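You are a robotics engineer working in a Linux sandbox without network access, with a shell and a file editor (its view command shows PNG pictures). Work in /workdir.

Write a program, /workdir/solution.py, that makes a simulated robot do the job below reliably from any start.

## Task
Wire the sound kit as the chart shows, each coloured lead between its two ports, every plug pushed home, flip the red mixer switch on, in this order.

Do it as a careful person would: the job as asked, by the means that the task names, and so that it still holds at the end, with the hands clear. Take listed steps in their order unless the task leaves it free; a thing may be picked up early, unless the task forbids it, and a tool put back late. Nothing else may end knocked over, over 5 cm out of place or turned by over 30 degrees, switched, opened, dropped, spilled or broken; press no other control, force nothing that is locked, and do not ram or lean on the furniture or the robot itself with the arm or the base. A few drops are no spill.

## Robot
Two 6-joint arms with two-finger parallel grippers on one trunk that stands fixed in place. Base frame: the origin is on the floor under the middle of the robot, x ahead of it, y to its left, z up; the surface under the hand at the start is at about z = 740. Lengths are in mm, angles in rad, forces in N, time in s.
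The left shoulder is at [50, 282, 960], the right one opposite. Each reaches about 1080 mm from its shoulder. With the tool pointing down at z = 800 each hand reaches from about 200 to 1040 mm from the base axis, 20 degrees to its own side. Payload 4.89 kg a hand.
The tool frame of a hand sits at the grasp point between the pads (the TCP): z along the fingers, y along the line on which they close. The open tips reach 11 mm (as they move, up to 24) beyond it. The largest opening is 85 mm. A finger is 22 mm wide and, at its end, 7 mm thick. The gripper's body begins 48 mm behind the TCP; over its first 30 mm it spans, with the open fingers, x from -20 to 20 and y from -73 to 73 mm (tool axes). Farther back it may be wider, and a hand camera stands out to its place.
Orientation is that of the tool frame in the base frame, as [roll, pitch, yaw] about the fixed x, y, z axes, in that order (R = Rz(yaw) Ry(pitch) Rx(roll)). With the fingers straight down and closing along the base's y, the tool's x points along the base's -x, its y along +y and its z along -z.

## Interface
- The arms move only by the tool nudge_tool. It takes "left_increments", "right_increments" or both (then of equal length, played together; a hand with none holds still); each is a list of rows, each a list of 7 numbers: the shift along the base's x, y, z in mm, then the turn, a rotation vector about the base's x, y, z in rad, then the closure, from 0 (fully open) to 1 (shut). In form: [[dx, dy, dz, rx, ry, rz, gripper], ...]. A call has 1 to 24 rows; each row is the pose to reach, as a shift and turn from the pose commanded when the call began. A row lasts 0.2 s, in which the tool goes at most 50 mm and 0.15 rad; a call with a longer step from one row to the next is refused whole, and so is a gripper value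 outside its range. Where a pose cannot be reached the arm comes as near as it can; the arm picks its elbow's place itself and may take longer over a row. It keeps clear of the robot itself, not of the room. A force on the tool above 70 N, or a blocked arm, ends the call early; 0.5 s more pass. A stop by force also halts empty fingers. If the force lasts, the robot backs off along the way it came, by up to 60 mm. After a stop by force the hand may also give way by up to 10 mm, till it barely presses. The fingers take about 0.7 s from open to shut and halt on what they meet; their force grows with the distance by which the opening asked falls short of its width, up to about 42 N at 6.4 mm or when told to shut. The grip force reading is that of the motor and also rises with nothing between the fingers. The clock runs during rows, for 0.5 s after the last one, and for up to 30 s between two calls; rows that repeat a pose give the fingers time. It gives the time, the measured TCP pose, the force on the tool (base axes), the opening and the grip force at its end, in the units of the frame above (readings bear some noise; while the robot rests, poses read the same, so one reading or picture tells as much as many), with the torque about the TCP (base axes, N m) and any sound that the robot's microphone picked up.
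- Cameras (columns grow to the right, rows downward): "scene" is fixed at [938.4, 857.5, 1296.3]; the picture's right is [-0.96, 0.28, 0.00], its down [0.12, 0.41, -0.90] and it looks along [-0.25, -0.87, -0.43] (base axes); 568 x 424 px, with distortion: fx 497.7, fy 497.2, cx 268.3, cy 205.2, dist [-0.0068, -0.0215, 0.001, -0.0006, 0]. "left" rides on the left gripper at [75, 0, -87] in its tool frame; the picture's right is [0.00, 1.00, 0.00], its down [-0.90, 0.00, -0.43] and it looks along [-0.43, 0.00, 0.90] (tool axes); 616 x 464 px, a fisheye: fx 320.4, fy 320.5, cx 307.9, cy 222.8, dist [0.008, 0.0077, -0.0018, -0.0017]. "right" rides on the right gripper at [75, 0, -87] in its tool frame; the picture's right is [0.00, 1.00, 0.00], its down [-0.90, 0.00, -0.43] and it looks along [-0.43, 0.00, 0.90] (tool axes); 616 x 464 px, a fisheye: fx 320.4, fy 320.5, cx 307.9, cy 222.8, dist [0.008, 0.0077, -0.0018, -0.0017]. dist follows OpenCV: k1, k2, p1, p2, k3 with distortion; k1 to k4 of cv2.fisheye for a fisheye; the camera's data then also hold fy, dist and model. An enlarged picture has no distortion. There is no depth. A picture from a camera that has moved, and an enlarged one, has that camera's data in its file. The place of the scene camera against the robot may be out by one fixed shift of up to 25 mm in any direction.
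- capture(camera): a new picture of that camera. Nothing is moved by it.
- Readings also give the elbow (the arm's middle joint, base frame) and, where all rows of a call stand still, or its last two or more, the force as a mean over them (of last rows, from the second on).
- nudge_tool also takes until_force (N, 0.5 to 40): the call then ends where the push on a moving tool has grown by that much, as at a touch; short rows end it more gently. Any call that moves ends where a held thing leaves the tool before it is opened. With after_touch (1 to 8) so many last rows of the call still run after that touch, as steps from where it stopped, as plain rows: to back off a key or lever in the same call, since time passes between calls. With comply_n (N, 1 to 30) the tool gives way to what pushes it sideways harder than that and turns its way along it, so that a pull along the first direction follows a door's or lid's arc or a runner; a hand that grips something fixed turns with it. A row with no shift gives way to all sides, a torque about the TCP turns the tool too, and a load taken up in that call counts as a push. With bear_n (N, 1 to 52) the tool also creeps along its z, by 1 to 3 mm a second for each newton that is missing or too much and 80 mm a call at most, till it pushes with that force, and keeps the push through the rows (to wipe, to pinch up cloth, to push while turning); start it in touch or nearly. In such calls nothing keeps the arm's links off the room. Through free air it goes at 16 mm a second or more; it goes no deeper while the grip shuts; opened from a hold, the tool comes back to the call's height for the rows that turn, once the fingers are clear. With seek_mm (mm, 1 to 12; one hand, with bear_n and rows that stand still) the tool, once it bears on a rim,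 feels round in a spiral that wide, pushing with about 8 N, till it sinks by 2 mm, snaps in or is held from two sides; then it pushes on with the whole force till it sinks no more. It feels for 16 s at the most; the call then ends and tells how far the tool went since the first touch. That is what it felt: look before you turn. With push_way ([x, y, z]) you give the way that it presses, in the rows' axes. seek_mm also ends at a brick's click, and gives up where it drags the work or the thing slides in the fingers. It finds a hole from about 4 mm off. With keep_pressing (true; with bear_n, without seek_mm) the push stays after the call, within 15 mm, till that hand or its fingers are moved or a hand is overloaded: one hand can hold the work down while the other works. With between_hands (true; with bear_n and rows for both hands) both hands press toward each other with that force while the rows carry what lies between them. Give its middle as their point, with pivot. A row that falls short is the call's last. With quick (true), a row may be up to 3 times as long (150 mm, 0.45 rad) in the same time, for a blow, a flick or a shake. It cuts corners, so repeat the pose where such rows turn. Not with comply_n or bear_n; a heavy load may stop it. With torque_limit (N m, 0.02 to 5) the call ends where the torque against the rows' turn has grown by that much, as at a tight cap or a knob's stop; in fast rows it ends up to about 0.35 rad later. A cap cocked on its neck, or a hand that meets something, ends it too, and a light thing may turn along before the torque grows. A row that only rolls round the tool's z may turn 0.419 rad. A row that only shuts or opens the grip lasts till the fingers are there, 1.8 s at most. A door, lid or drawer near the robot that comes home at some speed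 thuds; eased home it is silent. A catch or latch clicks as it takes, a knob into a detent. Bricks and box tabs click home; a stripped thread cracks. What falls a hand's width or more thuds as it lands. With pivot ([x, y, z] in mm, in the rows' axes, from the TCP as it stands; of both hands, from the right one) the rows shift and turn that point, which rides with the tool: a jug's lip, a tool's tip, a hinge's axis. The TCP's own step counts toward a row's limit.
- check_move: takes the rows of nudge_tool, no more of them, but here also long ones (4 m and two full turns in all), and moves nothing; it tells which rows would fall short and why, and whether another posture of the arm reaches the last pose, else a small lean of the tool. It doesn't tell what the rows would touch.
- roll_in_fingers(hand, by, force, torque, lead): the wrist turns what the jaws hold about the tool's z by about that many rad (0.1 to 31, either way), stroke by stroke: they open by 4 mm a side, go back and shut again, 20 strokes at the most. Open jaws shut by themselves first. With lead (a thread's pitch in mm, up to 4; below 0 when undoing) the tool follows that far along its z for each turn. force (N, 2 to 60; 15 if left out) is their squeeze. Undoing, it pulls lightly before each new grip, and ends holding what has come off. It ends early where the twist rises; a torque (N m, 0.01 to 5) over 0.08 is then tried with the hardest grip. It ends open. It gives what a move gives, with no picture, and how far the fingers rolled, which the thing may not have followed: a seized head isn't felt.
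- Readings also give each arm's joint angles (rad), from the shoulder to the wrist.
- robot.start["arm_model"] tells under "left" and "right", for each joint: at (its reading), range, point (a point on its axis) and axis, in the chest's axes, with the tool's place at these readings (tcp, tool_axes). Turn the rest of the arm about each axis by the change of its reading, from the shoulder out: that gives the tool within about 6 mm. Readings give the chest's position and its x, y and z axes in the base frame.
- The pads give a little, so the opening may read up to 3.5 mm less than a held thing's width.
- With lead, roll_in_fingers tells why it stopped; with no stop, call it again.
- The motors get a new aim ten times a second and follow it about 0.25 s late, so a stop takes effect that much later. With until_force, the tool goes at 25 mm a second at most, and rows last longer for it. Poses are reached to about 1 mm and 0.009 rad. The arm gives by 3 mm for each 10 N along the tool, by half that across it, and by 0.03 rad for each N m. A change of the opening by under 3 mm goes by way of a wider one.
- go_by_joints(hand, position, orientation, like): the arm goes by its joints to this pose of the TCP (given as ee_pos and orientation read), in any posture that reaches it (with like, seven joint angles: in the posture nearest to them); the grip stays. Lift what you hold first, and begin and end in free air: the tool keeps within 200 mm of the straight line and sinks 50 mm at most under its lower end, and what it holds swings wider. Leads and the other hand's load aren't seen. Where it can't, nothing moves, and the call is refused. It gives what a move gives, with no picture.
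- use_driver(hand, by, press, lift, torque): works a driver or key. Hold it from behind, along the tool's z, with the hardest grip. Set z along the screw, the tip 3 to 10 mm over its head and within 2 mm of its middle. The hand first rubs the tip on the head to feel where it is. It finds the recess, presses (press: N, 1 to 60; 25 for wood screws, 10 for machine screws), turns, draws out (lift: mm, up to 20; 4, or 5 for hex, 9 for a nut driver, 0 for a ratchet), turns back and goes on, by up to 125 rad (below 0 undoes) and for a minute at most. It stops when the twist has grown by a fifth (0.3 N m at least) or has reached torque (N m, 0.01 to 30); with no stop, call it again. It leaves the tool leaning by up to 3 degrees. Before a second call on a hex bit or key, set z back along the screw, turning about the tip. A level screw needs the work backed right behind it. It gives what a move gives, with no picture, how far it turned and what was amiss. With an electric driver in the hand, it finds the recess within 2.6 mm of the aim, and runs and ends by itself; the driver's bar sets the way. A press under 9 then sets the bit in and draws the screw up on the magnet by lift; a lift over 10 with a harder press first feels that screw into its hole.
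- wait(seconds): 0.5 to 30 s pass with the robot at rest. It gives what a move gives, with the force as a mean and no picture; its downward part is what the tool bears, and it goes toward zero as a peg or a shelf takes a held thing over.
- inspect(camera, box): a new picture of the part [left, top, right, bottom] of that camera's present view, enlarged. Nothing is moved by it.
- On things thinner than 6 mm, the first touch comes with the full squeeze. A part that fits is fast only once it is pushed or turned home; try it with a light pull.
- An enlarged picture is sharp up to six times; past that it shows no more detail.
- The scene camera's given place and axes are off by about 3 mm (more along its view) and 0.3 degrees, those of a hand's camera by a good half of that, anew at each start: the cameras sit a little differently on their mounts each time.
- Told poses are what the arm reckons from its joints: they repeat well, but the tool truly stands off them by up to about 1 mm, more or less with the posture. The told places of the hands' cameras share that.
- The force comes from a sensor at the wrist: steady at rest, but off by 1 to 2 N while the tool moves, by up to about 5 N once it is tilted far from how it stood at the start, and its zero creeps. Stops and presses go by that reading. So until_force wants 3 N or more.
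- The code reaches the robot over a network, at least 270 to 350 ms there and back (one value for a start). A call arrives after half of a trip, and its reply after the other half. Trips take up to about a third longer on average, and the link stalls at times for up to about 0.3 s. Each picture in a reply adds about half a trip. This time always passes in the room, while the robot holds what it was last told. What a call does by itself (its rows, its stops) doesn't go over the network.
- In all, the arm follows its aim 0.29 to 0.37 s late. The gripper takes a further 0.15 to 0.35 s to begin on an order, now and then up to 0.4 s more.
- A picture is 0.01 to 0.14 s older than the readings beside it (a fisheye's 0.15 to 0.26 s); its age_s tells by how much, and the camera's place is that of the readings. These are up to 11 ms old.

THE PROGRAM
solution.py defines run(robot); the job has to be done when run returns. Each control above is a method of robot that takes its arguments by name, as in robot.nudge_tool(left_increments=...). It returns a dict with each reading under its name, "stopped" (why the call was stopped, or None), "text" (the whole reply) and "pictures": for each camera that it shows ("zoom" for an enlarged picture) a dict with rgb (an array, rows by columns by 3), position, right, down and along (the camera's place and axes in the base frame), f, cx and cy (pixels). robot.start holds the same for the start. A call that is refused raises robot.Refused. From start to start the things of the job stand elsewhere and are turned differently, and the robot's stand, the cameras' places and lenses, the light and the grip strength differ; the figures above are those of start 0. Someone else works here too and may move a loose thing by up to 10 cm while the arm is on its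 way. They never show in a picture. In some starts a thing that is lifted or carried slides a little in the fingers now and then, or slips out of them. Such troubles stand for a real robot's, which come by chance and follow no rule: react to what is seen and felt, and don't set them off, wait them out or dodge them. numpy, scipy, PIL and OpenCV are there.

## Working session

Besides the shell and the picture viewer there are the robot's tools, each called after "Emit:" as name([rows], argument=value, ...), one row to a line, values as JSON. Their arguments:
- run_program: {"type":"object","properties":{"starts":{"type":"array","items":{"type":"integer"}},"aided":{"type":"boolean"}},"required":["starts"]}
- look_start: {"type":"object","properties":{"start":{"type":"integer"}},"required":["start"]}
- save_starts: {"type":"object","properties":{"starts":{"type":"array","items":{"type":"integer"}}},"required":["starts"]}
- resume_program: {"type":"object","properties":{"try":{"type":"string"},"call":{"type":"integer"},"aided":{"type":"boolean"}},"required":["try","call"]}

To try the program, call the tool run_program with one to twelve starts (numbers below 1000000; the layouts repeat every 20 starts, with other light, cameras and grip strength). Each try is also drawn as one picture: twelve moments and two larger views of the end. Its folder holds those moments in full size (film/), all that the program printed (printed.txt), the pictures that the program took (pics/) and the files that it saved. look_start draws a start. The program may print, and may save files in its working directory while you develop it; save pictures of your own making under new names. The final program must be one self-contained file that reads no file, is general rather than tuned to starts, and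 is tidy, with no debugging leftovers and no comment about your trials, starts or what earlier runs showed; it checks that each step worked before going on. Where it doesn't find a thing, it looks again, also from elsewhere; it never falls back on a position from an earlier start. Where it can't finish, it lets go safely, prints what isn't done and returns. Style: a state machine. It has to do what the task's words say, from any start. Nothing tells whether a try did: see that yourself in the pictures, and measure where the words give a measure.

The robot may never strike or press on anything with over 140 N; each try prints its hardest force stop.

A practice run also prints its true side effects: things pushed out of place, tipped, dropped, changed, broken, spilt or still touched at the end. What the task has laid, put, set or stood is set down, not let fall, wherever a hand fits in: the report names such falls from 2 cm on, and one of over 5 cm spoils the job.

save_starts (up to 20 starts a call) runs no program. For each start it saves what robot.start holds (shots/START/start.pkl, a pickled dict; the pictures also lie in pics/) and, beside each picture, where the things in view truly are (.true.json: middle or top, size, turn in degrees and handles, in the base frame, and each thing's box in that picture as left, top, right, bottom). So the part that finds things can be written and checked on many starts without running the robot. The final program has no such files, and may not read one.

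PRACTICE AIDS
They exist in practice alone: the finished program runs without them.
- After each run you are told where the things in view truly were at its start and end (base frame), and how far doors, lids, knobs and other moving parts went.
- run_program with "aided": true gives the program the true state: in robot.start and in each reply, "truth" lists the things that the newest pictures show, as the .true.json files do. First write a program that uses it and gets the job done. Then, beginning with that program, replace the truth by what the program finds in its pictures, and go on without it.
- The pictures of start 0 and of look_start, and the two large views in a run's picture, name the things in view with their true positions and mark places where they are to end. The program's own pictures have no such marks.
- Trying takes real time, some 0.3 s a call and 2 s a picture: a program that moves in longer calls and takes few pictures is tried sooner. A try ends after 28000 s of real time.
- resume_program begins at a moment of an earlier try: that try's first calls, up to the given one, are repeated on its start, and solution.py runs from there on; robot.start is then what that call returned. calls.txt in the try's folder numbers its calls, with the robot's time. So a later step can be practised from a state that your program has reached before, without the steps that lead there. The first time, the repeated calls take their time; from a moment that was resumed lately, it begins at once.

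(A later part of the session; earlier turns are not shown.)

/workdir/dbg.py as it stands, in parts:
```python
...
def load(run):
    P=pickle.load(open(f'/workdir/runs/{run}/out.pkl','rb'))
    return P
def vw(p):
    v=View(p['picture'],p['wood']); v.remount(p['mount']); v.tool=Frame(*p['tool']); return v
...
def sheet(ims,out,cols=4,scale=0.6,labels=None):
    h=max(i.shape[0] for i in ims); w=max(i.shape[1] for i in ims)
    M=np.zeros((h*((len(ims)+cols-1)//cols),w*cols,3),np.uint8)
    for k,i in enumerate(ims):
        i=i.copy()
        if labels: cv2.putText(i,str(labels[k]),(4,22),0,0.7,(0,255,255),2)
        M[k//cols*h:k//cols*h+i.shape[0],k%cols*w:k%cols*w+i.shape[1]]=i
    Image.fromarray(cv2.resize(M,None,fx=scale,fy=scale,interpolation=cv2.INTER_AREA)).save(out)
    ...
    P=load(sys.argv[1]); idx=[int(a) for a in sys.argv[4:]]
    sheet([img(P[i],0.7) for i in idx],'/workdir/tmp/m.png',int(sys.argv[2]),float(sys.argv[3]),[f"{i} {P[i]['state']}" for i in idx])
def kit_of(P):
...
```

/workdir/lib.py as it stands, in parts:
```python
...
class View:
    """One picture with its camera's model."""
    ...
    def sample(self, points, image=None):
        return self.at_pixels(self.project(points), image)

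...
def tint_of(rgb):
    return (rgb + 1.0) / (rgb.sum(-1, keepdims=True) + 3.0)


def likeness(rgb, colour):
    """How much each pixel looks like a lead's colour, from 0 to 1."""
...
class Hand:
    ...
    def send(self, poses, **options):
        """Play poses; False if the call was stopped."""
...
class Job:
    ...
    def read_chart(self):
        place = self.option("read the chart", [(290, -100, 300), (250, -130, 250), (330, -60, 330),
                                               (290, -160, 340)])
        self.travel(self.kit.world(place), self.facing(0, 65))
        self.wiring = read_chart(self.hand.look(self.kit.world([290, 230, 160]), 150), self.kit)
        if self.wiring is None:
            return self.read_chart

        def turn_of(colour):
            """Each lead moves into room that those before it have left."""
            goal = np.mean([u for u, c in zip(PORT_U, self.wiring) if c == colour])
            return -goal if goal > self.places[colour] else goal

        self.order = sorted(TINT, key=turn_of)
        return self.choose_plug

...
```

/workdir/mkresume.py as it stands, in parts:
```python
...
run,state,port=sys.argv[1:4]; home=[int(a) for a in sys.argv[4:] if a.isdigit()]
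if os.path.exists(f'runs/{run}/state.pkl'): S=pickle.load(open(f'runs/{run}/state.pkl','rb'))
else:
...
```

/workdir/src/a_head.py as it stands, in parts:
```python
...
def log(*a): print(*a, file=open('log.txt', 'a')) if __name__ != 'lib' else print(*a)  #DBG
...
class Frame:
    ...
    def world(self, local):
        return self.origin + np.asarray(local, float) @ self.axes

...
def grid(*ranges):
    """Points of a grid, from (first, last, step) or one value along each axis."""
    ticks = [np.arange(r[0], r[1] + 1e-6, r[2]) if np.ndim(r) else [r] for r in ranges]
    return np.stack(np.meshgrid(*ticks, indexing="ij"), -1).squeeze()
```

Emit:
run_program(starts=[319524,101,252,205,206,223,143,50017,212,145,50002,193])

```text
start 319524: the program ran to its end; ended at 758 s after 339 calls; force stops 0; side effects: none; picture: runs/038_start319524/film.png
truly, at the start (base frame, mm): red lead middle [677.0, 126.0, 752.0]; red plug middle [779.0, 70.0, 756.0], turned -132.0 degrees; red plug middle [745.0, 31.0, 756.0], turned -132.0 degrees; yellow lead middle [827.0, 293.0, 752.0]; yellow plug middle [929.0, 236.0, 756.0], turned -132.0 degrees; yellow plug middle [894.0, 198.0, 756.0], turned -132.0 degrees; blue lead middle [528.0, -40.0, 752.0]; blue plug middle [624.0, -92.0, 755.0], turned -132.0 degrees; blue plug middle [589.0, -130.0, 755.0], turned -132.0 degrees; white lead middle [752.0, 209.0, 752.0]; white plug middle [854.0, 153.0, 756.0], turned -132.0 degrees; white plug middle [819.0, 114.0, 756.0], turned -132.0 degrees; green lead middle [453.0, -124.0, 752.0]; green plug middle [555.0, -181.0, 756.0], turned -132.0 degrees; green plug middle [520.0, -219.0, 756.0], turned -132.0 degrees; orange lead middle [603.0, 43.0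, 752.0]
truly, at the end (base frame, mm): red lead middle [849.0, 214.0, 767.0]; red plug middle [971.0, 184.0, 781.0], turned -132.0 degrees; red plug middle [891.0, 94.0, 781.0], turned -132.0 degrees; yellow lead middle [819.0, 181.0, 765.0]; yellow plug middle [938.0, 147.0, 781.0], turned -132.0 degrees; yellow plug middle [863.0, 63.0, 781.0], turned -132.0 degrees; blue lead middle [698.0, 42.0, 766.0]; blue plug middle [825.0, 33.0, 781.0], turned -132.0 degrees; blue plug middle [721.0, -83.0, 781.0], turned -132.0 degrees; white lead middle [669.0, 8.0, 764.0]; white plug middle [799.0, -8.0, 781.0], turned -132.0 degrees; white plug middle [696.0, -123.0, 781.0], turned -132.0 degrees; green lead middle [632.0, -34.0, 767.0]; green plug middle [771.0, -40.0, 781.0], turned -132.0 degrees; green plug middle [665.0, -157.0, 781.0], turned -132.0 degrees; orange lead middle [524.0, -148.0, 765.0]
All plugs are home and the mixer is on.

start 101: the program ran to its end; ended at 750 s after 333 calls; force stops 0; side effects: none; picture: runs/038_start101/film.png
truly, at the start (base frame, mm): red lead middle [698.0, 126.0, 752.0]; red plug middle [796.0, 63.0, 756.0], turned -136.0 degrees; red plug middle [759.0, 27.0, 756.0], turned -136.0 degrees; yellow lead middle [858.0, 283.0, 752.0]; yellow plug middle [956.0, 220.0, 756.0], turned -136.0 degrees; yellow plug middle [919.0, 183.0, 756.0], turned -136.0 degrees; blue lead middle [538.0, -31.0, 752.0]; blue plug middle [630.0, -88.0, 755.0], turned -136.0 degrees; blue plug middle [593.0, -125.0, 755.0], turned -136.0 degrees; white lead middle [778.0, 204.0, 752.0]; white plug middle [876.0, 141.0, 756.0], turned -136.0 degrees; white plug middle [839.0, 105.0, 756.0], turned -136.0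 degrees; green lead middle [458.0, -110.0, 752.0]; green plug middle [556.0, -172.0, 756.0], turned -136.0 degrees; green plug middle [519.0, -209.0, 756.0], turned -136.0 degrees; orange lead middle [618.0, 48.0, 752.0]
truly, at the end (base frame, mm): red lead middle [875.0, 202.0, 767.0]; red plug middle [995.0, 164.0, 781.0], turned -135.0 degrees; red plug middle [909.0, 80.0, 781.0], turned -136.0 degrees; yellow lead middle [843.0, 171.0, 765.0]; yellow plug middle [959.0, 129.0, 781.0], turned -136.0 degrees; yellow plug middle [879.0, 51.0, 781.0], turned -136.0 degrees; blue lead middle [713.0, 40.0, 767.0]; blue plug middle [839.0, 23.0, 781.0], turned -135.0 degrees; blue plug middle [728.0, -86.0, 781.0], turned -136.0 degrees; white lead middle [682.0, 8.0, 764.0]; white plug middle [810.0, -16.0, 781.0], turned -135.0 degrees; white plug middle [700.0, -124.0, 781.0], turned -136.0 degrees; green lead middle [642.0, -32.0, 768.0]; green plug middle [780.0, -46.0, 781.0], turned -136.0 degrees; green plug middle [667.0, -156.0, 781.0], turned -135.0 degrees; orange lead middle [527.0, -137.0, 765.0]
All plugs are home and the mixer is on.

start 252: the program ran to its end; ended at 1084 s after 475 calls; force stops 0; side effects: none; picture: runs/038_start252/film.png
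truly, at the start (base frame, mm): red lead middle [694.0, 110.0, 752.0]; red plug middle [794.0, 50.0, 756.0], turned -134.0 degrees; red plug middle [759.0, 13.0, 756.0], turned -134.0 degrees; yellow lead middle [849.0, 272.0, 752.0]; yellow plug middle [949.0, 212.0, 756.0], turned -134.0 degrees; yellow plug middle [914.0, 175.0, 756.0], turned -134.0 degrees; blue lead middle [539.0, -51.0, 752.0]; blue plug middle [634.0, -106.0, 755.0], turned -134.0 degrees; blue plug middle [598.0, -144.0, 755.0], turned -134.0 degrees; white lead middle [772.0, 191.0, 752.0]; white plug middle [872.0, 131.0, 756.0], turned -134.0 degrees; white plug middle [836.0, 94.0, 756.0], turned -134.0 degrees; green lead middle [462.0, -133.0, 752.0]; green plug middle [562.0, -192.0, 756.0], turned -134.0 degrees; green plug middle [526.0, -230.0, 756.0], turned -134.0 degrees; orange lead middle [617.0, 29.0, 752.0]
truly, at the end (base frame, mm): red lead middle [854.0, 166.0, 768.0]; red plug middle [989.0, 158.0, 781.0], turned -133.0 degrees; red plug middle [906.0, 72.0, 781.0], turned -133.0 degrees; yellow lead middle [836.0, 159.0, 764.0]; yellow plug middle [955.0, 122.0, 781.0], turned -133.0 degrees; yellow plug middle [877.0, 42.0, 781.0], turned -134.0 degrees; blue lead middle [712.0, 24.0, 764.0]; blue plug middle [838.0, 12.0, 781.0], turned -133.0 degrees; blue plug middle [731.0, -101.0, 781.0], turned -134.0 degrees; white lead middle [732.0, 28.0, 776.0]; white plug middle [705.0, -140.0, 781.0], turned -135.0 degrees; white plug middle [837.0, 107.0, 756.0], turned 49.0 degrees; green lead middle [643.0, -50.0, 765.0]; green plug middle [782.0, -59.0, 781.0], turned -133.0 degrees; green plug middle [673.0, -173.0, 781.0], turned -134.0 degrees; orange lead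 middle [532.0, -159.0, 764.0]
Stopped: row 1 steps farther than a row can; nothing moved
Not done: no plug is home in ports [6] (from the left).
Not done: the mixer is not switched on.

start 205: the program ran to its end; ended at 747 s after 339 calls; force stops 0; side effects: none; picture: runs/038_start205/film.png
truly, at the start (base frame, mm): red lead middle [648.0, 178.0, 752.0]; red plug middle [747.0, 116.0, 756.0], turned -134.0 degrees; red plug middle [711.0, 79.0, 756.0], turned -134.0 degrees; yellow lead middle [805.0, 338.0, 752.0]; yellow plug middle [904.0, 277.0, 756.0], turned -134.0 degrees; yellow plug middle [868.0, 240.0, 756.0], turned -134.0 degrees; blue lead middle [491.0, 17.0, 752.0]; blue plug middle [585.0, -38.0, 755.0], turned -134.0 degrees; blue plug middle [549.0, -75.0, 755.0], turned -134.0 degrees; white lead middle [727.0, 257.0, 752.0]; white plug middle [826.0, 197.0, 756.0], turned -134.0 degrees; white plug middle [789.0, 159.0, 756.0], turned -134.0 degrees; green lead middle [414.0, -63.0, 752.0]; green plug middle [513.0, -124.0, 756.0], turned -134.0 degrees; green plug middle [476.0, -161.0, 756.0], turned -134.0 degrees; orange lead middle [570.0, 97.0, 752.0]
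truly, at the end (base frame, mm): red lead middle [824.0, 258.0, 767.0]; red plug middle [945.0, 223.0, 781.0], turned -134.0 degrees; red plug middle [860.0, 137.0, 781.0], turned -134.0 degrees; yellow lead middle [792.0, 226.0, 765.0]; yellow plug middle [910.0, 187.0, 781.0], turned -134.0 degrees; yellow plug middle [831.0, 107.0, 781.0], turned -134.0 degrees; blue lead middle [666.0, 92.0, 766.0]; blue plug middle [792.0, 78.0, 781.0], turned -134.0 degrees; blue plug middle [683.0, -34.0, 781.0], turned -134.0 degrees; white lead middle [635.0, 60.0, 764.0]; white plug middle [764.0, 38.0, 781.0], turned -134.0 degrees; white plug middle [656.0, -72.0, 781.0], turned -134.0 degrees; green lead middle [597.0, 20.0, 768.0]; green plug middle [735.0, 8.0, 781.0], turned -134.0 degrees; green plug middle [624.0, -105.0, 781.0], turned -135.0 degrees; orange lead middle [482.0, -90.0, 764.0]
All plugs are home and the mixer is on.

start 206: the program ran to its end; ended at 760 s after 327 calls; force stops 0; side effects: none; picture: runs/038_start206/film.png
truly, at the start (base frame, mm): red lead middle [689.0, 124.0, 752.0]; red plug middle [788.0, 63.0, 756.0], turned -134.0 degrees; red plug middle [752.0, 26.0, 756.0], turned -134.0 degrees; yellow lead middle [845.0, 285.0, 752.0]; yellow plug middle [944.0, 224.0, 756.0], turned -134.0 degrees; yellow plug middle [908.0, 187.0, 756.0], turned -134.0 degrees; blue lead middle [532.0, -36.0, 752.0]; blue plug middle [626.0, -91.0, 755.0], turned -134.0 degrees; blue plug middle [590.0, -129.0, 755.0], turned -134.0 degrees; white lead middle [767.0, 204.0, 752.0]; white plug middle [866.0, 144.0, 756.0], turned -134.0 degrees; white plug middle [830.0, 106.0, 756.0], turned -134.0 degrees; green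 lead middle [454.0, -117.0, 752.0]; green plug middle [553.0, -177.0, 756.0], turned -134.0 degrees; green plug middle [517.0, -214.0, 756.0], turned -134.0 degrees; orange lead middle [610.0, 44.0, 752.0]
truly, at the end (base frame, mm): red lead middle [863.0, 205.0, 767.0]; red plug middle [984.0, 169.0, 781.0], turned -134.0 degrees; red plug middle [900.0, 83.0, 781.0], turned -134.0 degrees; yellow lead middle [832.0, 172.0, 765.0]; yellow plug middle [949.0, 133.0, 781.0], turned -134.0 degrees; yellow plug middle [871.0, 53.0, 781.0], turned -134.0 degrees; blue lead middle [706.0, 38.0, 766.0]; blue plug middle [832.0, 24.0, 781.0], turned -134.0 degrees; blue plug middle [723.0, -87.0, 781.0], turned -135.0 degrees; white lead middle [675.0, 6.0, 764.0]; white plug middle [804.0, -16.0, 781.0], turned -134.0 degrees; white plug middle [697.0, -126.0, 781.0], turned -134.0 degrees; green lead middle [636.0, -35.0, 768.0]; green plug middle [775.0, -46.0, 781.0], turned -134.0 degrees; green plug middle [664.0, -159.0, 781.0], turned -134.0 degrees; orange lead middle [523.0, -143.0, 765.0]
All plugs are home and the mixer is on.

start 223: the program ran to its end; ended at 764 s after 341 calls; force stops 0; side effects: none; picture: runs/038_start223/film.png
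truly, at the start (base frame, mm): red lead middle [722.0, 254.0, 752.0]; red plug middle [817.0, 186.0, 756.0], turned -138.0 degrees; red plug middle [778.0, 151.0, 756.0], turned -138.0 degrees; yellow lead middle [889.0, 402.0, 752.0]; yellow plug middle [984.0, 335.0, 756.0], turned -138.0 degrees; yellow plug middle [946.0, 300.0, 756.0], turned -138.0 degrees; blue lead middle [555.0, 105.0, 752.0]; blue plug middle [645.0, 43.0, 755.0], turned -138.0 degrees; blue plug middle [606.0, 8.0, 755.0], turned -138.0 degrees; white lead middle [806.0, 328.0, 752.0]; white plug middle [901.0, 260.0, 756.0], turned -138.0 degrees; white plug middle [862.0, 226.0, 756.0], turned -138.0 degrees; green lead middle [472.0, 30.0, 752.0]; green plug middle [566.0, -38.0, 756.0], turned -138.0 degrees; green plug middle [528.0, -72.0, 756.0], turned -138.0 degrees; orange lead middle [639.0, 179.0, 752.0]
truly, at the end (base frame, mm): red lead middle [902.0, 322.0, 767.0]; red plug middle [1021.0, 278.0, 781.0], turned -138.0 degrees; red plug middle [931.0, 198.0, 781.0], turned -138.0 degrees; yellow lead middle [869.0, 292.0, 765.0]; yellow plug middle [984.0, 245.0, 781.0], turned -138.0 degrees; yellow plug middle [900.0, 170.0, 781.0], turned -138.0 degrees; blue lead middle [734.0, 167.0, 766.0]; blue plug middle [859.0, 144.0, 781.0], turned -138.0 degrees; blue plug middle [742.0, 40.0, 781.0], turned -139.0 degrees; white lead middle [701.0, 137.0, 764.0]; white plug middle [828.0, 106.0, 781.0], turned -138.0 degrees; white plug middle [713.0, 4.0, 781.0], turned -138.0 degrees; green lead middle [660.0, 100.0, 768.0]; green plug middle [797.0, 78.0, 781.0], turned -138.0 degrees; green plug middle [679.0, -27.0, 781.0], turned -138.0 degrees; orange lead middle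 [540.0, 0.0, 766.0]
All plugs are home and the mixer is on.

start 143: the program ran to its end; ended at 787 s after 336 calls; force stops 0; side effects: none; picture: runs/038_start143/film.png
truly, at the start (base frame, mm): red lead middle [722.0, 254.0, 752.0]; red plug middle [817.0, 186.0, 756.0], turned -138.0 degrees; red plug middle [778.0, 151.0, 756.0], turned -138.0 degrees; yellow lead middle [889.0, 402.0, 752.0]; yellow plug middle [984.0, 335.0, 756.0], turned -138.0 degrees; yellow plug middle [946.0, 300.0, 756.0], turned -138.0 degrees; blue lead middle [555.0, 105.0, 752.0]; blue plug middle [645.0, 43.0, 755.0], turned -138.0 degrees; blue plug middle [606.0, 8.0, 755.0], turned -138.0 degrees; white lead middle [806.0, 328.0, 752.0]; white plug middle [901.0, 260.0, 756.0], turned -138.0 degrees; white plug middle [862.0, 226.0, 756.0], turned -138.0 degrees; green lead middle [472.0, 30.0, 752.0]; green plug middle [566.0, -38.0, 756.0], turned -138.0 degrees; green plug middle [528.0, -72.0, 756.0], turned -138.0 degrees; orange lead middle [639.0, 179.0, 752.0]
truly, at the end (base frame, mm): red lead middle [903.0, 322.0, 767.0]; red plug middle [1021.0, 279.0, 781.0], turned -138.0 degrees; red plug middle [932.0, 198.0, 781.0], turned -138.0 degrees; yellow lead middle [869.0, 292.0, 765.0]; yellow plug middle [984.0, 245.0, 781.0], turned -138.0 degrees; yellow plug middle [900.0, 170.0, 781.0], turned -138.0 degrees; blue lead middle [734.0, 167.0, 766.0]; blue plug middle [859.0, 144.0, 781.0], turned -138.0 degrees; blue plug middle [743.0, 41.0, 781.0], turned -138.0 degrees; white lead middle [701.0, 137.0, 764.0]; white plug middle [829.0, 106.0, 781.0], turned -138.0 degrees; white plug middle [714.0, 4.0, 781.0], turned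 -138.0 degrees; green lead middle [660.0, 100.0, 768.0]; green plug middle [797.0, 79.0, 781.0], turned -138.0 degrees; green plug middle [679.0, -27.0, 781.0], turned -138.0 degrees; orange lead middle [540.0, 0.0, 765.0]
All plugs are home and the mixer is on.

start 50017: the program ran to its end; ended at 753 s after 338 calls; force stops 0; side effects: none; picture: runs/038_start50017/film.png
truly, at the start (base frame, mm): red lead middle [687.0, 146.0, 752.0]; red plug middle [785.0, 82.0, 756.0], turned -136.0 degrees; red plug middle [747.0, 45.0, 756.0], turned -136.0 degrees; yellow lead middle [848.0, 301.0, 752.0]; yellow plug middle [946.0, 237.0, 756.0], turned -136.0 degrees; yellow plug middle [909.0, 201.0, 756.0], turned -136.0 degrees; blue lead middle [526.0, -10.0, 752.0]; blue plug middle [618.0, -68.0, 755.0], turned -136.0 degrees; blue plug middle [581.0, -104.0, 755.0], turned -136.0 degrees; white lead middle [768.0, 223.0, 752.0]; white plug middle [865.0, 159.0, 756.0], turned -136.0 degrees; white plug middle [828.0, 123.0, 756.0], turned -136.0 degrees; green lead middle [446.0, -88.0, 752.0]; green plug middle [543.0, -152.0, 756.0], turned -136.0 degrees; green plug middle [506.0, -188.0, 756.0], turned -136.0 degrees; orange lead middle [607.0, 67.0, 752.0]
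truly, at the end (base frame, mm): red lead middle [864.0, 220.0, 767.0]; red plug middle [984.0, 182.0, 781.0], turned -136.0 degrees; red plug middle [898.0, 98.0, 781.0], turned -136.0 degrees; yellow lead middle [832.0, 189.0, 765.0]; yellow plug middle [948.0, 147.0, 781.0], turned -136.0 degrees; yellow plug middle [868.0, 69.0, 781.0], turned -136.0 degrees; blue lead middle [702.0, 59.0, 767.0]; blue plug middle [827.0, 41.0, 781.0], turned -136.0 degrees; blue plug middle [715.0, -67.0, 781.0], turned -136.0 degrees; white lead middle [670.0, 28.0, 764.0]; white plug middle [799.0, 2.0, 781.0], turned -136.0 degrees; white plug middle [688.0, -105.0, 781.0], turned -136.0 degrees; green lead middle [631.0, -12.0, 767.0]; green plug middle [768.0, -27.0, 781.0], turned -136.0 degrees; green plug middle [655.0, -137.0, 781.0], turned -136.0 degrees; orange lead middle [513.0, -118.0, 765.0]
All plugs are home and the mixer is on.

start 212: the program ran to its end; ended at 727 s after 321 calls; force stops 0; side effects: none; picture: runs/038_start212/film.png
truly, at the start (base frame, mm): red lead middle [694.0, 110.0, 752.0]; red plug middle [794.0, 50.0, 756.0], turned -134.0 degrees; red plug middle [759.0, 13.0, 756.0], turned -134.0 degrees; yellow lead middle [849.0, 272.0, 752.0]; yellow plug middle [949.0, 212.0, 756.0], turned -134.0 degrees; yellow plug middle [914.0, 175.0, 756.0], turned -134.0 degrees; blue lead middle [539.0, -51.0, 752.0]; blue plug middle [634.0, -106.0, 755.0], turned -134.0 degrees; blue plug middle [598.0, -144.0, 755.0], turned -134.0 degrees; white lead middle [772.0, 191.0, 752.0]; white plug middle [872.0, 131.0, 756.0], turned -134.0 degrees; white plug middle [836.0, 94.0, 756.0], turned -134.0 degrees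; green lead middle [462.0, -133.0, 752.0]; green plug middle [562.0, -192.0, 756.0], turned -134.0 degrees; green plug middle [526.0, -230.0, 756.0], turned -134.0 degrees; orange lead middle [617.0, 29.0, 752.0]
truly, at the end (base frame, mm): red lead middle [869.0, 193.0, 767.0]; red plug middle [990.0, 159.0, 781.0], turned -134.0 degrees; red plug middle [907.0, 72.0, 781.0], turned -134.0 degrees; yellow lead middle [837.0, 160.0, 765.0]; yellow plug middle [955.0, 122.0, 781.0], turned -134.0 degrees; yellow plug middle [878.0, 41.0, 781.0], turned -134.0 degrees; blue lead middle [712.0, 25.0, 767.0]; blue plug middle [839.0, 12.0, 781.0], turned -133.0 degrees; blue plug middle [731.0, -101.0, 781.0], turned -134.0 degrees; white lead middle [682.0, -8.0, 764.0]; white plug middle [811.0, -28.0, 781.0], turned -134.0 degrees; white plug middle [705.0, -139.0, 781.0], turned -134.0 degrees; green lead middle [644.0, -48.0, 769.0]; green plug middle [782.0, -59.0, 781.0], turned -134.0 degrees; green plug middle [673.0, -173.0, 781.0], turned -134.0 degrees; orange lead middle [531.0, -160.0, 765.0]
All plugs are home and the mixer is on.

start 145: the program ran to its end; ended at 767 s after 322 calls; force stops 0; side effects: none; picture: runs/038_start145/film.png
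truly, at the start (base frame, mm): red lead middle [648.0, 178.0, 752.0]; red plug middle [747.0, 116.0, 756.0], turned -134.0 degrees; red plug middle [711.0, 79.0, 756.0], turned -134.0 degrees; yellow lead middle [805.0, 338.0, 752.0]; yellow plug middle [904.0, 277.0, 756.0], turned -134.0 degrees; yellow plug middle [868.0, 240.0, 756.0], turned -134.0 degrees; blue lead middle [491.0, 17.0, 752.0]; blue plug middle [585.0, -38.0, 755.0], turned -134.0 degrees; blue plug middle [549.0, -75.0, 755.0], turned -134.0 degrees; white lead middle [727.0, 257.0, 752.0]; white plug middle [826.0, 197.0, 756.0], turned -134.0 degrees; white plug middle [789.0, 159.0, 756.0], turned -134.0 degrees; green lead middle [414.0, -63.0, 752.0]; green plug middle [513.0, -124.0, 756.0], turned -134.0 degrees; green plug middle [476.0, -161.0, 756.0], turned -134.0 degrees; orange lead middle [570.0, 97.0, 752.0]
truly, at the end (base frame, mm): red lead middle [823.0, 257.0, 767.0]; red plug middle [944.0, 222.0, 781.0], turned -134.0 degrees; red plug middle [860.0, 136.0, 781.0], turned -134.0 degrees; yellow lead middle [791.0, 225.0, 765.0]; yellow plug middle [909.0, 186.0, 781.0], turned -134.0 degrees; yellow plug middle [830.0, 106.0, 781.0], turned -135.0 degrees; blue lead middle [665.0, 91.0, 766.0]; blue plug middle [791.0, 77.0, 781.0], turned -134.0 degrees; blue plug middle [682.0, -34.0, 781.0], turned -134.0 degrees; white lead middle [634.0, 59.0, 764.0]; white plug middle [763.0, 37.0, 781.0], turned -134.0 degrees; white plug middle [655.0, -73.0, 781.0], turned -135.0 degrees; green lead middle [595.0, 19.0, 768.0]; green plug middle [734.0, 7.0, 781.0], turned -134.0 degrees; green plug middle [623.0, -106.0, 781.0], turned -134.0 degrees; orange lead middle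 [480.0, -92.0, 765.0]
All plugs are home and the mixer is on.

start 50002: the program ran to its end; ended at 938 s after 438 calls; force stops 0; side effects: none; picture: runs/038_start50002/film.png
truly, at the start (base frame, mm): red lead middle [676.0, 145.0, 752.0]; red plug middle [770.0, 77.0, 756.0], turned -139.0 degrees; red plug middle [731.0, 43.0, 756.0], turned -139.0 degrees; yellow lead middle [845.0, 293.0, 752.0]; yellow plug middle [939.0, 224.0, 756.0], turned -139.0 degrees; yellow plug middle [900.0, 190.0, 756.0], turned -139.0 degrees; blue lead middle [507.0, -2.0, 752.0]; blue plug middle [596.0, -65.0, 755.0], turned -139.0 degrees; blue plug middle [557.0, -99.0, 755.0], turned -139.0 degrees; white lead middle [761.0, 219.0, 752.0]; white plug middle [855.0, 150.0, 756.0], turned -139.0 degrees; white plug middle [816.0, 116.0, 756.0], turned -139.0 degrees; green lead middle [423.0, -76.0, 752.0]; green plug middle [517.0, -144.0, 756.0], turned -139.0 degrees; green plug middle [478.0, -178.0, 756.0], turned -139.0 degrees; orange lead middle [592.0, 72.0, 752.0]
truly, at the end (base frame, mm): red lead middle [856.0, 211.0, 769.0]; red plug middle [974.0, 166.0, 781.0], turned -139.0 degrees; red plug middle [884.0, 87.0, 781.0], turned -139.0 degrees; yellow lead middle [821.0, 181.0, 766.0]; yellow plug middle [937.0, 134.0, 781.0], turned -139.0 degrees; yellow plug middle [852.0, 60.0, 781.0], turned -139.0 degrees; blue lead middle [687.0, 58.0, 765.0]; blue plug middle [811.0, 34.0, 781.0], turned -139.0 degrees; blue plug middle [693.0, -68.0, 781.0], turned -139.0 degrees; white lead middle [761.0, 218.0, 752.0]; white plug middle [855.0, 150.0, 756.0], turned -139.0 degrees; white plug middle [816.0, 115.0, 756.0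], turned -139.0 degrees; green lead middle [611.0, -9.0, 766.0]; green plug middle [748.0, -31.0, 781.0], turned -139.0 degrees; green plug middle [629.0, -135.0, 781.0], turned -139.0 degrees; orange lead middle [488.0, -110.0, 764.0]
Stopped: could not plug in the white lead
Not done: no plug is home in ports [6, 9] (from the left).
Not done: the mixer is not switched on.

start 193: the program ran to its end; ended at 799 s after 339 calls; force stops 0; side effects: none; picture: runs/038_start193/film.png
truly, at the start (base frame, mm): red lead middle [651.0, 207.0, 752.0]; red plug middle [749.0, 144.0, 756.0], turned -136.0 degrees; red plug middle [712.0, 107.0, 756.0], turned -136.0 degrees; yellow lead middle [812.0, 363.0, 752.0]; yellow plug middle [910.0, 300.0, 756.0], turned -136.0 degrees; yellow plug middle [872.0, 264.0, 756.0], turned -136.0 degrees; blue lead middle [491.0, 51.0, 752.0]; blue plug middle [583.0, -7.0, 755.0], turned -136.0 degrees; blue plug middle [546.0, -43.0, 755.0], turned -136.0 degrees; white lead middle [732.0, 285.0, 752.0]; white plug middle [829.0, 222.0, 756.0], turned -136.0 degrees; white plug middle [792.0, 186.0, 756.0], turned -136.0 degrees; green lead middle [411.0, -28.0, 752.0]; green plug middle [509.0, -91.0, 756.0], turned -136.0 degrees; green plug middle [472.0, -127.0, 756.0], turned -136.0 degrees; orange lead middle [571.0, 129.0, 752.0]
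truly, at the end (base frame, mm): red lead middle [828.0, 283.0, 767.0]; red plug middle [949.0, 245.0, 781.0], turned -136.0 degrees; red plug middle [863.0, 161.0, 781.0], turned -136.0 degrees; yellow lead middle [796.0, 252.0, 765.0]; yellow plug middle [913.0, 210.0, 781.0], turned -136.0 degrees; yellow plug middle [833.0, 132.0, 781.0], turned -136.0 degrees; blue lead middle [667.0, 121.0, 766.0]; blue plug middle [793.0, 104.0, 781.0], turned -136.0 degrees; blue plug middle [681.0, -5.0, 781.0], turned -136.0 degrees; white lead middle [635.0, 90.0, 764.0]; white plug middle [764.0, 65.0, 781.0], turned -136.0 degrees; white plug middle [654.0, -43.0, 781.0], turned -136.0 degrees; green lead middle [596.0, 50.0, 768.0]; green plug middle [734.0, 35.0, 781.0], turned -136.0 degrees; green plug middle [621.0, -75.0, 781.0], turned -136.0 degrees; orange lead middle [480.0, -56.0, 765.0]
All plugs are home and the mixer is on.
```

```bash
cd /workdir && python3 tmp/audit.py 029 | cut -c1-170; for r in runs/029_*; do echo $r $(grep -E "^  (wood|match|board)" $r/log.txt | tr -d '\n' | cut -c1-80) $(grep -cE "^[0-9]+ (lay_down|follow_kit|regrip)" $r/log.txt) $(grep -c press $r/log.txt) $(grep caught $r/log.txt | awk '{if($NF>m)m=$NF}END{print m+0}'); done
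```

```text
runs/029_* 0grep: runs/029_*/log.txt: No such file or directory
grep: runs/029_*/log.txt: No such file or directory
grep: runs/029_*/log.txt: No such file or directory
grep: runs/029_*/log.txt: No such file or directory
```

```bash
cd /workdir; for r in runs/038_*; do echo $r $(grep -E "^  (wood|match|board)" $r/log.txt | tr -d '\n' | cut -c1-80) $(grep -cE "^[0-9]+ (lay_down|follow_kit|regrip)" $r/log.txt) $(grep -c press $r/log.txt) $(grep caught $r/log.txt | awk '{if($NF>m)m=$NF}END{print m+0}'); done; grep -E "white" runs/038_start50002/log.txt | cut -c1-100 | sed -n 3,16p; echo; grep -E "white|caught|carried|blocked|aside|STOP" runs/038_start252/log.txt | grep -E "white|STOP|blocked|aside" | cut -c1-100 | sed -n 3,24p; tail -14 runs/038_start252/log.txt | cut -c1-140
```

```text
runs/038_start101 board 0.6214884 wood [0.364 0.352 0.283] match 18 12 0 1 0
runs/038_start143 board 0.6674315 wood [0.41 0.342 0.247] match 24 12 0 1 0.03
runs/038_start145 board 0.5417704 wood [0.427 0.338 0.235] match 25 12 0 1 0
runs/038_start193 board 0.6123801 wood [0.402 0.346 0.252] match 23 12 0 1 0
runs/038_start205 board 0.62348515 wood [0.398 0.352 0.251] match 24 12 0 1 0
runs/038_start206 board 0.53074145 wood [0.41 0.337 0.25 ] match 24 12 0 1 0
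runs/038_start212 board 0.620017 wood [0.373 0.361 0.265] match 21 12 0 1 0
runs/038_start223 board 0.6102183 wood [0.41 0.345 0.245] match 22 12 0 1 0
runs/038_start252 board 0.42661035 wood [0.39 0.349 0.253] match 23 12 match 15 8 match 16 19 0 0.38
runs/038_start319524 board 0.5589227 wood [0.445 0.34 0.214] match 22 12 0 1 0
runs/038_start50002 board 0.62430114 wood [0.434 0.35 0.215] match 26 12 match 14 7 match 15 24 0 0
runs/038_start50017 board 0.66464937 wood [0.411 0.346 0.243] match 21 12 0 1 0
   spot white [400.  14.   7.] 0.0 0.58
   spot white [431. -43.   7.] 140.0 0.55
  lying #63 white [418.8  -8.8  29.7] yaw -4.7 pitch -12.9 share 0.15
   spot white [436.   6.   7.] 310.0 0.46
  lying #68 white [427.4  15.5 -10.8] yaw -74.0 pitch -6.8 share 0.19
   spot white [146. -59.   7.] 350.0 0.85
   spot white [384. -22.   7.] 330.0 0.67
   spot white [446. -96.   7.] 110.0 0.53
  lying #73 white [385.4 -23.5   8.1] yaw -30.6 pitch 4.2 share 0.00
   spot white [392.   2.   7.] 320.0 0.55
   spot white [431. -43.   7.] 140.0 0.55
  lying #93 white [398.2 -13.   21.8] yaw -48.5 pitch 4.2 share 0.15
   spot white [147. -59.   7.] 350.0 0.82
   spot white [385. -25.   7.] 330.0 0.67

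   spot white [635. -39.   7.] 220.0 0.32
  lying #61 white [634.2 -42.2  -5.8] yaw -150.0 pitch -1.0 share 0.18
   spot white [403. -20.   7.] 170.0 0.42
  lying #66 white [397.9  -7.4  -9.2] yaw 175.7 pitch -15.5 share 0.21
   spot white [634. -42.   7.] 320.0 0.36
   spot white [ 645. -131.    7.] 180.0 0.32
   spot white [171. -23.   7.] 0.0 0.31
  lying #71 white [638.4 -38.2   8.2] yaw -24.2 pitch 6.3 share 0.23
   spot white [146. -61.   7.] 350.0 0.39
   spot white [169. -18.   7.] 340.0 0.32
  lying #76 white [213.4 -47.1  33.4] yaw -9.7 pitch 15.7 share 0.09
   spot white [403. -20.   7.] 170.0 0.4
  lying #96 white [416.9 -43.6  31.6] yaw 171.4 pitch -5.8 share 0.27
   spot white [636. -39.   7.] 330.0 0.35
   spot white [635.   2.   7.] 320.0 0.32
   spot white [168. -22.   7.] 350.0 0.3
  lying #101 white [630.7 -17.7  32. ] yaw -49.1 pitch 2.9 share 0.24
   spot white [144. -59.   7.] 350.0 0.37
   spot white [167. -15.   7.] 340.0 0.32
  lying #106 white [214.2 -46.1  31.3] yaw -8.3 pitch 10.3 share 0.14
   spot white [635. -45.   7.] 220.0 0.32
  lying #111 white [641.7 -39.2 -10.1] yaw -140.4 pitch -17.7 share 0.25
   spot white [-74. -22.   7.] 150.0 0.44
   spot white [370. -68.   7.] 240.0 0.37
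   spot white [-131.   -6.    7.] 250.0 0.33
   spot white [220. -18.   7.] 50.0 0.3
1065 measure_plug 5 154 451
  LAG [-52.1   0.9  29.2]
  LAG [-181.9  -59.7   38.2]
  LAG [-101.    -6.8   37.3]
  lying #156 white [-55.5 -43.9  37.7] yaw 123.5 pitch -18.2 share 0.41
1074 grasp 5 157 457
  plan (21, 27.0) hits 0 direct 0
  LAG [-91.2 -24.2  24.4]
  LAG [-85.8 -21.8  67.5]
1080 finish 5 157 459
```

```bash
cd /workdir && grep -m1 places runs/038_start50002/log.txt | sed 's/np.float64//g'; grep -m1 places runs/038_start252/log.txt | sed 's/np.float64//g'; cat > tmp/white_show.py <<'E'
import sys,gc; sys.path.insert(0,'/workdir')
from dbg import *
ims=[]
for run in sys.argv[1:]:
    P=load(run); kit=Frame(*pickle.load(open(f'runs/{run}/state.pkl','rb'))['kit'])
    idx=[2]+[i for i,p in enumerate(P) if p['state']=='choose_plug'][2:3]
    for i in idx:
        v=vw(P[i]); g=grid((-100,740,1.5),(-300,40,1.5),7); rgb=v.sample(kit.world(g))
        f=lambda a: np.ascontiguousarray(a.transpose(1,0,2)[::-1])
        ims+= [f((rgb*3*v.wood).clip(0,255).astype(np.uint8)), f(np.repeat(likeness(rgb,'white')[...,None]*255,3,2).astype(np.uint8))]
        for nm,q in dict(plugA=(101,-77,12),plugB=(153,-77,12),wood=(127,-120,0)).items():
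            c=np.median(v.sample(kit.world(q+grid((-2,2,1),(-8,8,1),0))).reshape(-1,3),0); print(run[4:],i,nm,(c*3*v.wood).round(),tint_of(c).round(3),end=' | ')
        print()
    del P; gc.collect()
sheet(ims,'tmp/m.png',4,0.8)
E
python3 tmp/white_show.py 038_start50002 038_start252 038_start319524
```

```text
  places {'red': (238.0), 'yellow': (24.0), 'white': (628.0), 'green': (574.0), 'blue': (462.0), 'orange': (342.0)}
  places {'red': (238.0), 'yellow': (18.0), 'white': (630.0), 'green': (578.0), 'blue': (464.0), 'orange': (346.0)}
start50002 2 plugA [219. 204. 170.] [0.269 0.31  0.42 ] | start50002 2 plugB [223. 208. 174.] [0.268 0.31  0.422] | start50002 2 wood [180. 145.  87.] [0.337 0.335 0.328] | 
start50002 22 plugA [162. 151. 125.] [0.27  0.311 0.419] | start50002 22 plugB [205. 191. 160.] [0.268 0.31  0.422] | start50002 22 wood [152. 120.  74.] [0.338 0.331 0.331] | 
start252 2 plugA [222. 214. 201.] [0.289 0.31  0.401] | start252 2 plugB [246. 235. 222.] [0.289 0.309 0.401] | start252 2 wood [193. 161. 113.] [0.354 0.329 0.317] | 
start252 22 plugA [157. 151. 141.] [0.291 0.311 0.399] | start252 22 plugB [249. 240. 226.] [0.288 0.31  0.402] | start252 22 wood [179. 145. 104.] [0.357 0.323 0.32 ] | 
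start319524 2 plugA [185. 162. 135.] [0.273 0.312 0.414] | start319524 2 plugB [192. 170. 145.] [0.268 0.31  0.422] | start319524 2 wood [162. 122.  77.] [0.337 0.332 0.331] | 
start319524 22 plugA [66. 57. 45.] [0.282 0.319 0.399] | start319524 22 plugB [86. 73. 61.] [0.279 0.311 0.41 ] | start319524 22 wood [65. 47. 27.] [0.359 0.335 0.306] | 
```

View /workdir/tmp/m.png

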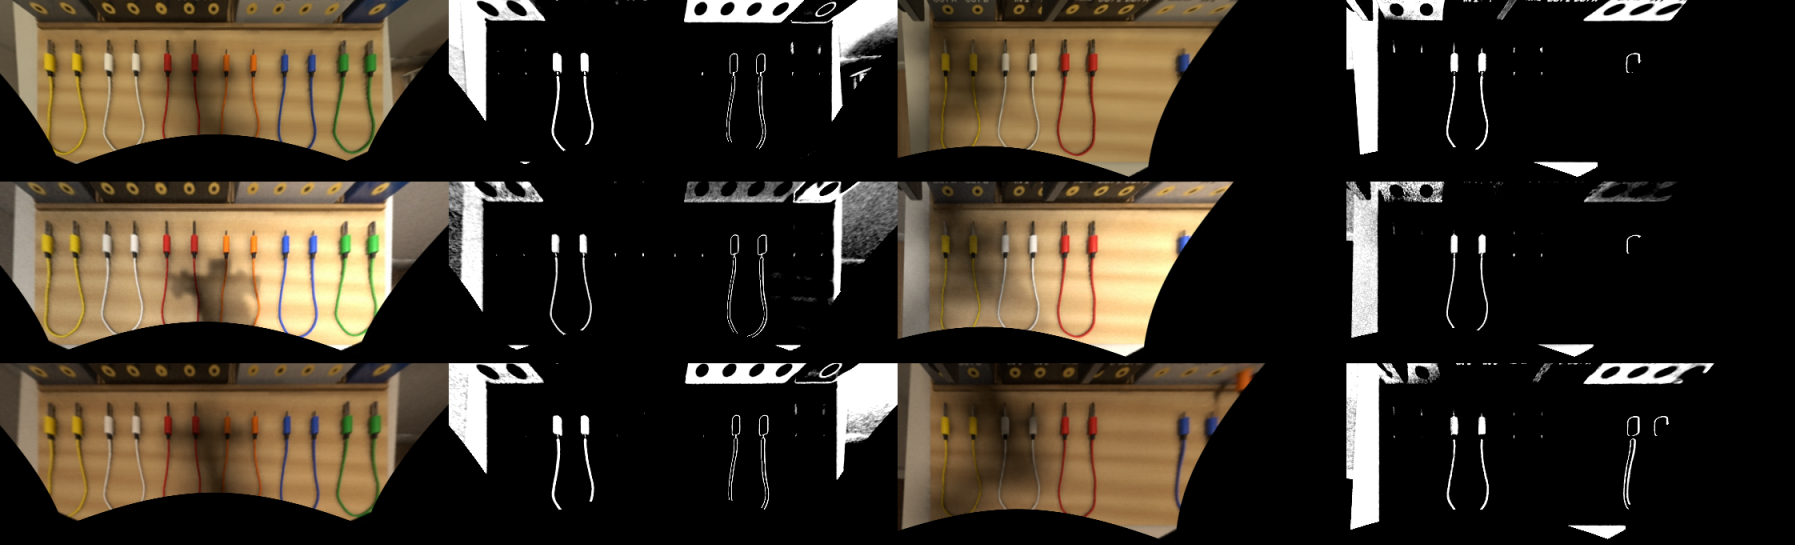

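```bash
cd /workdir
cat > tmp/ov_collect.py <<'E'
import sys,glob,os,gc; sys.path.insert(0,'/workdir')
from dbg import *
out=[]
for r in sorted(glob.glob('/workdir/runs/0*_start*')):
    name=os.path.basename(r)
    if int(name[:3])<16 or not os.path.exists(r+'/out.pkl') or not os.path.exists(r+'/state.pkl'): continue
    P=load(name); m=[p for p in P if p['state']=='measure_kit']
    if m:
        S=pickle.load(open(r+'/state.pkl','rb')); k=[p for p in P if 'kit' in p]
        out.append((name,dict(m[0],truth=None),k[0]['kit'] if k else S['kit']))
    del P; gc.collect()
pickle.dump(out,open('/workdir/tmp/overviews.pkl','wb')); print(len(out))
E
python3 tmp/ov_collect.py; cat > tmp/place_test.py <<'E'
import sys,io,contextlib; sys.path.insert(0,'/workdir')
from dbg import *
O=pickle.load(open('/workdir/tmp/overviews.pkl','rb'))
TRUE=dict(yellow=15, white=127, red=239, orange=351, blue=463, green=575)
def profile(view,kit,colour,mode):
    local=grid((-40,640,2),(-190,-30,2),4) if mode=='old' else grid((-100,700,2),(-190,-30,2),4)
    paint=likeness(view.sample(kit.world(local)),colour)
    if mode=='old': cord=np.maximum(paint-ndimage.grey_opening(paint,11),0).sum(1)
    else:
        if mode=='thick': paint=ndimage.grey_opening(paint,2)
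        if mode=='body': paint=ndimage.grey_opening(paint,4)
        cord=(paint-ndimage.grey_opening(paint,11)).sum(1)*(abs(local[:,0,0]-291)<325)
    return local[:,0,0],ndimage.gaussian_filter1d(cord,20,mode='constant')
for mode in('old','wide','thick','body'):
    R=[]
    for name,p,k in O:
        kit=Frame(*k); v=View(p['picture'],p['wood'])
        for c,t in TRUE.items():
            u,s=profile(v,kit,c,mode); R.append((s[abs(u-t)>110].max()/s[abs(u-t)<30].max(),c,name[4:],u[abs(u-t)>110][s[abs(u-t)>110].argmax()]))
    R.sort(reverse=True); print(mode,' | '.join(f'{a:.2f} {c} {n} {u:.0f}' for a,c,n,u in R[:6]))
E
python3 tmp/place_test.py; python3 - <<'E'
import re,glob,numpy as np
T=[];F=[]
for f in glob.glob('/workdir/runs/0[123]*/log.txt'):
    if int(f.split('/')[-2][:3])<17: continue
    spots=[]
    for l in open(f):
        w=l.split()
        if w and w[1:2]==['choose_plug']: spots=[]
        if w and w[0]=='spot': v=[float(x) for x in re.findall(r'-?\d+\.?\d*',l)]; spots.append((np.array(v[:2]),v[-1]))
        if w and w[0]=='lying' and spots:
            v=[float(x) for x in re.findall(r'-?\d+\.?\d*',l.split(w[2])[1])]; sc=min(spots,key=lambda s:np.linalg.norm(s[0]-v[:2]))[1]
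            if v[5]<0.62 and v[5]>0.25: T.append((v[5],sc,w[2][:3],f.split('/')[-2][1:],v[2],l.split('err')[1].split('tilt')[0].strip() if 'err' in l else ''))
for t in sorted(T): print(*t,end=' | ')
E
```

```text
62
old 1.19 white start252 630 | 1.10 white start50002 628 | 0.93 white start7 -36 | 0.93 white start14 634 | 0.90 white start48202 634 | 0.89 white start12 634
wide 0.65 white start252 468 | 0.57 white start206 472 | 0.54 white start143 472 | 0.53 white start205 466 | 0.51 white start17 472 | 0.50 white start8167 470
thick 0.17 white start252 496 | 0.16 white start8167 576 | 0.15 white start206 492 | 0.14 white start23633 498 | 0.14 white start8 578 | 0.13 white start12257 570
body 0.17 white start1020 -28 | 0.15 white start8167 590 | 0.11 yellow start11234 -96 | 0.11 yellow start14 -96 | 0.10 yellow start14 -96 | 0.10 white start13 16
0.27 0.4 whi 38_start252 31.6  | 0.28 0.34 gre 18_start8 31.3 [ -6.  -39.9  -1.4] | 0.32 0.3 whi 38_start252 34.9  | 0.32 0.33 whi 38_start252 34.3  | 0.41 0.44 whi 38_start252 37.7  | 0.51 0.68 gre 25_start412708 7.5  | 0.53 0.98 gre 21_start22592 7.1  | 0.54 0.4 whi 38_start252 9.1  | 0.54 0.84 gre 38_start193 7.5  | 0.57 0.69 blu 18_start2 6.2 [ 2.3 -1.2 -1.2] | 0.57 0.8 gre 38_start212 7.1  | 0.57 0.85 gre 38_start143 6.7  | 0.57 0.89 gre 22_start6 7.4 [ 0.9 -1.8 -0.7] | 0.57 0.92 gre 38_start205 6.9  | 0.58 0.92 gre 25_start412708 7.5  | 0.58 0.94 red 38_start143 6.8  | 0.58 0.97 gre 17_start19 7.1 [-0.1  1.7 -0.4] | 0.58 0.99 yel 38_start143 7.9  | 0.6 0.63 gre 38_start205 7.6  | 0.6 0.72 gre 20_start7146 6.8  | 0.6 0.85 gre 18_start7 6.6 [ 1.3  0.1 -1.2] | 0.6 0.95 gre 21_start24775 7.2  | 0.6 0.97 gre 22_start3 7.2 [ 1.2  0.2 -0.9] | 0.61 0.77 gre 20_start9188 6.7  | 0.61 0.81 gre 22_start4 7.0 [ 0.2 -0.7 -1.6] | 0.61 0.91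 gre 17_start9 6.7 [-0.3 -0.6 -1.1] | 0.61 0.94 gre 20_start7146 7.7  | 0.61 0.94 gre 25_start999983 7.6  | 0.61 0.95 gre 18_start18 7.3 [ 0.2 -1.6 -0.7] | 0.61 0.96 gre 21_start21451 7.1  | 0.61 0.96 gre 38_start145 7.2  | 
```

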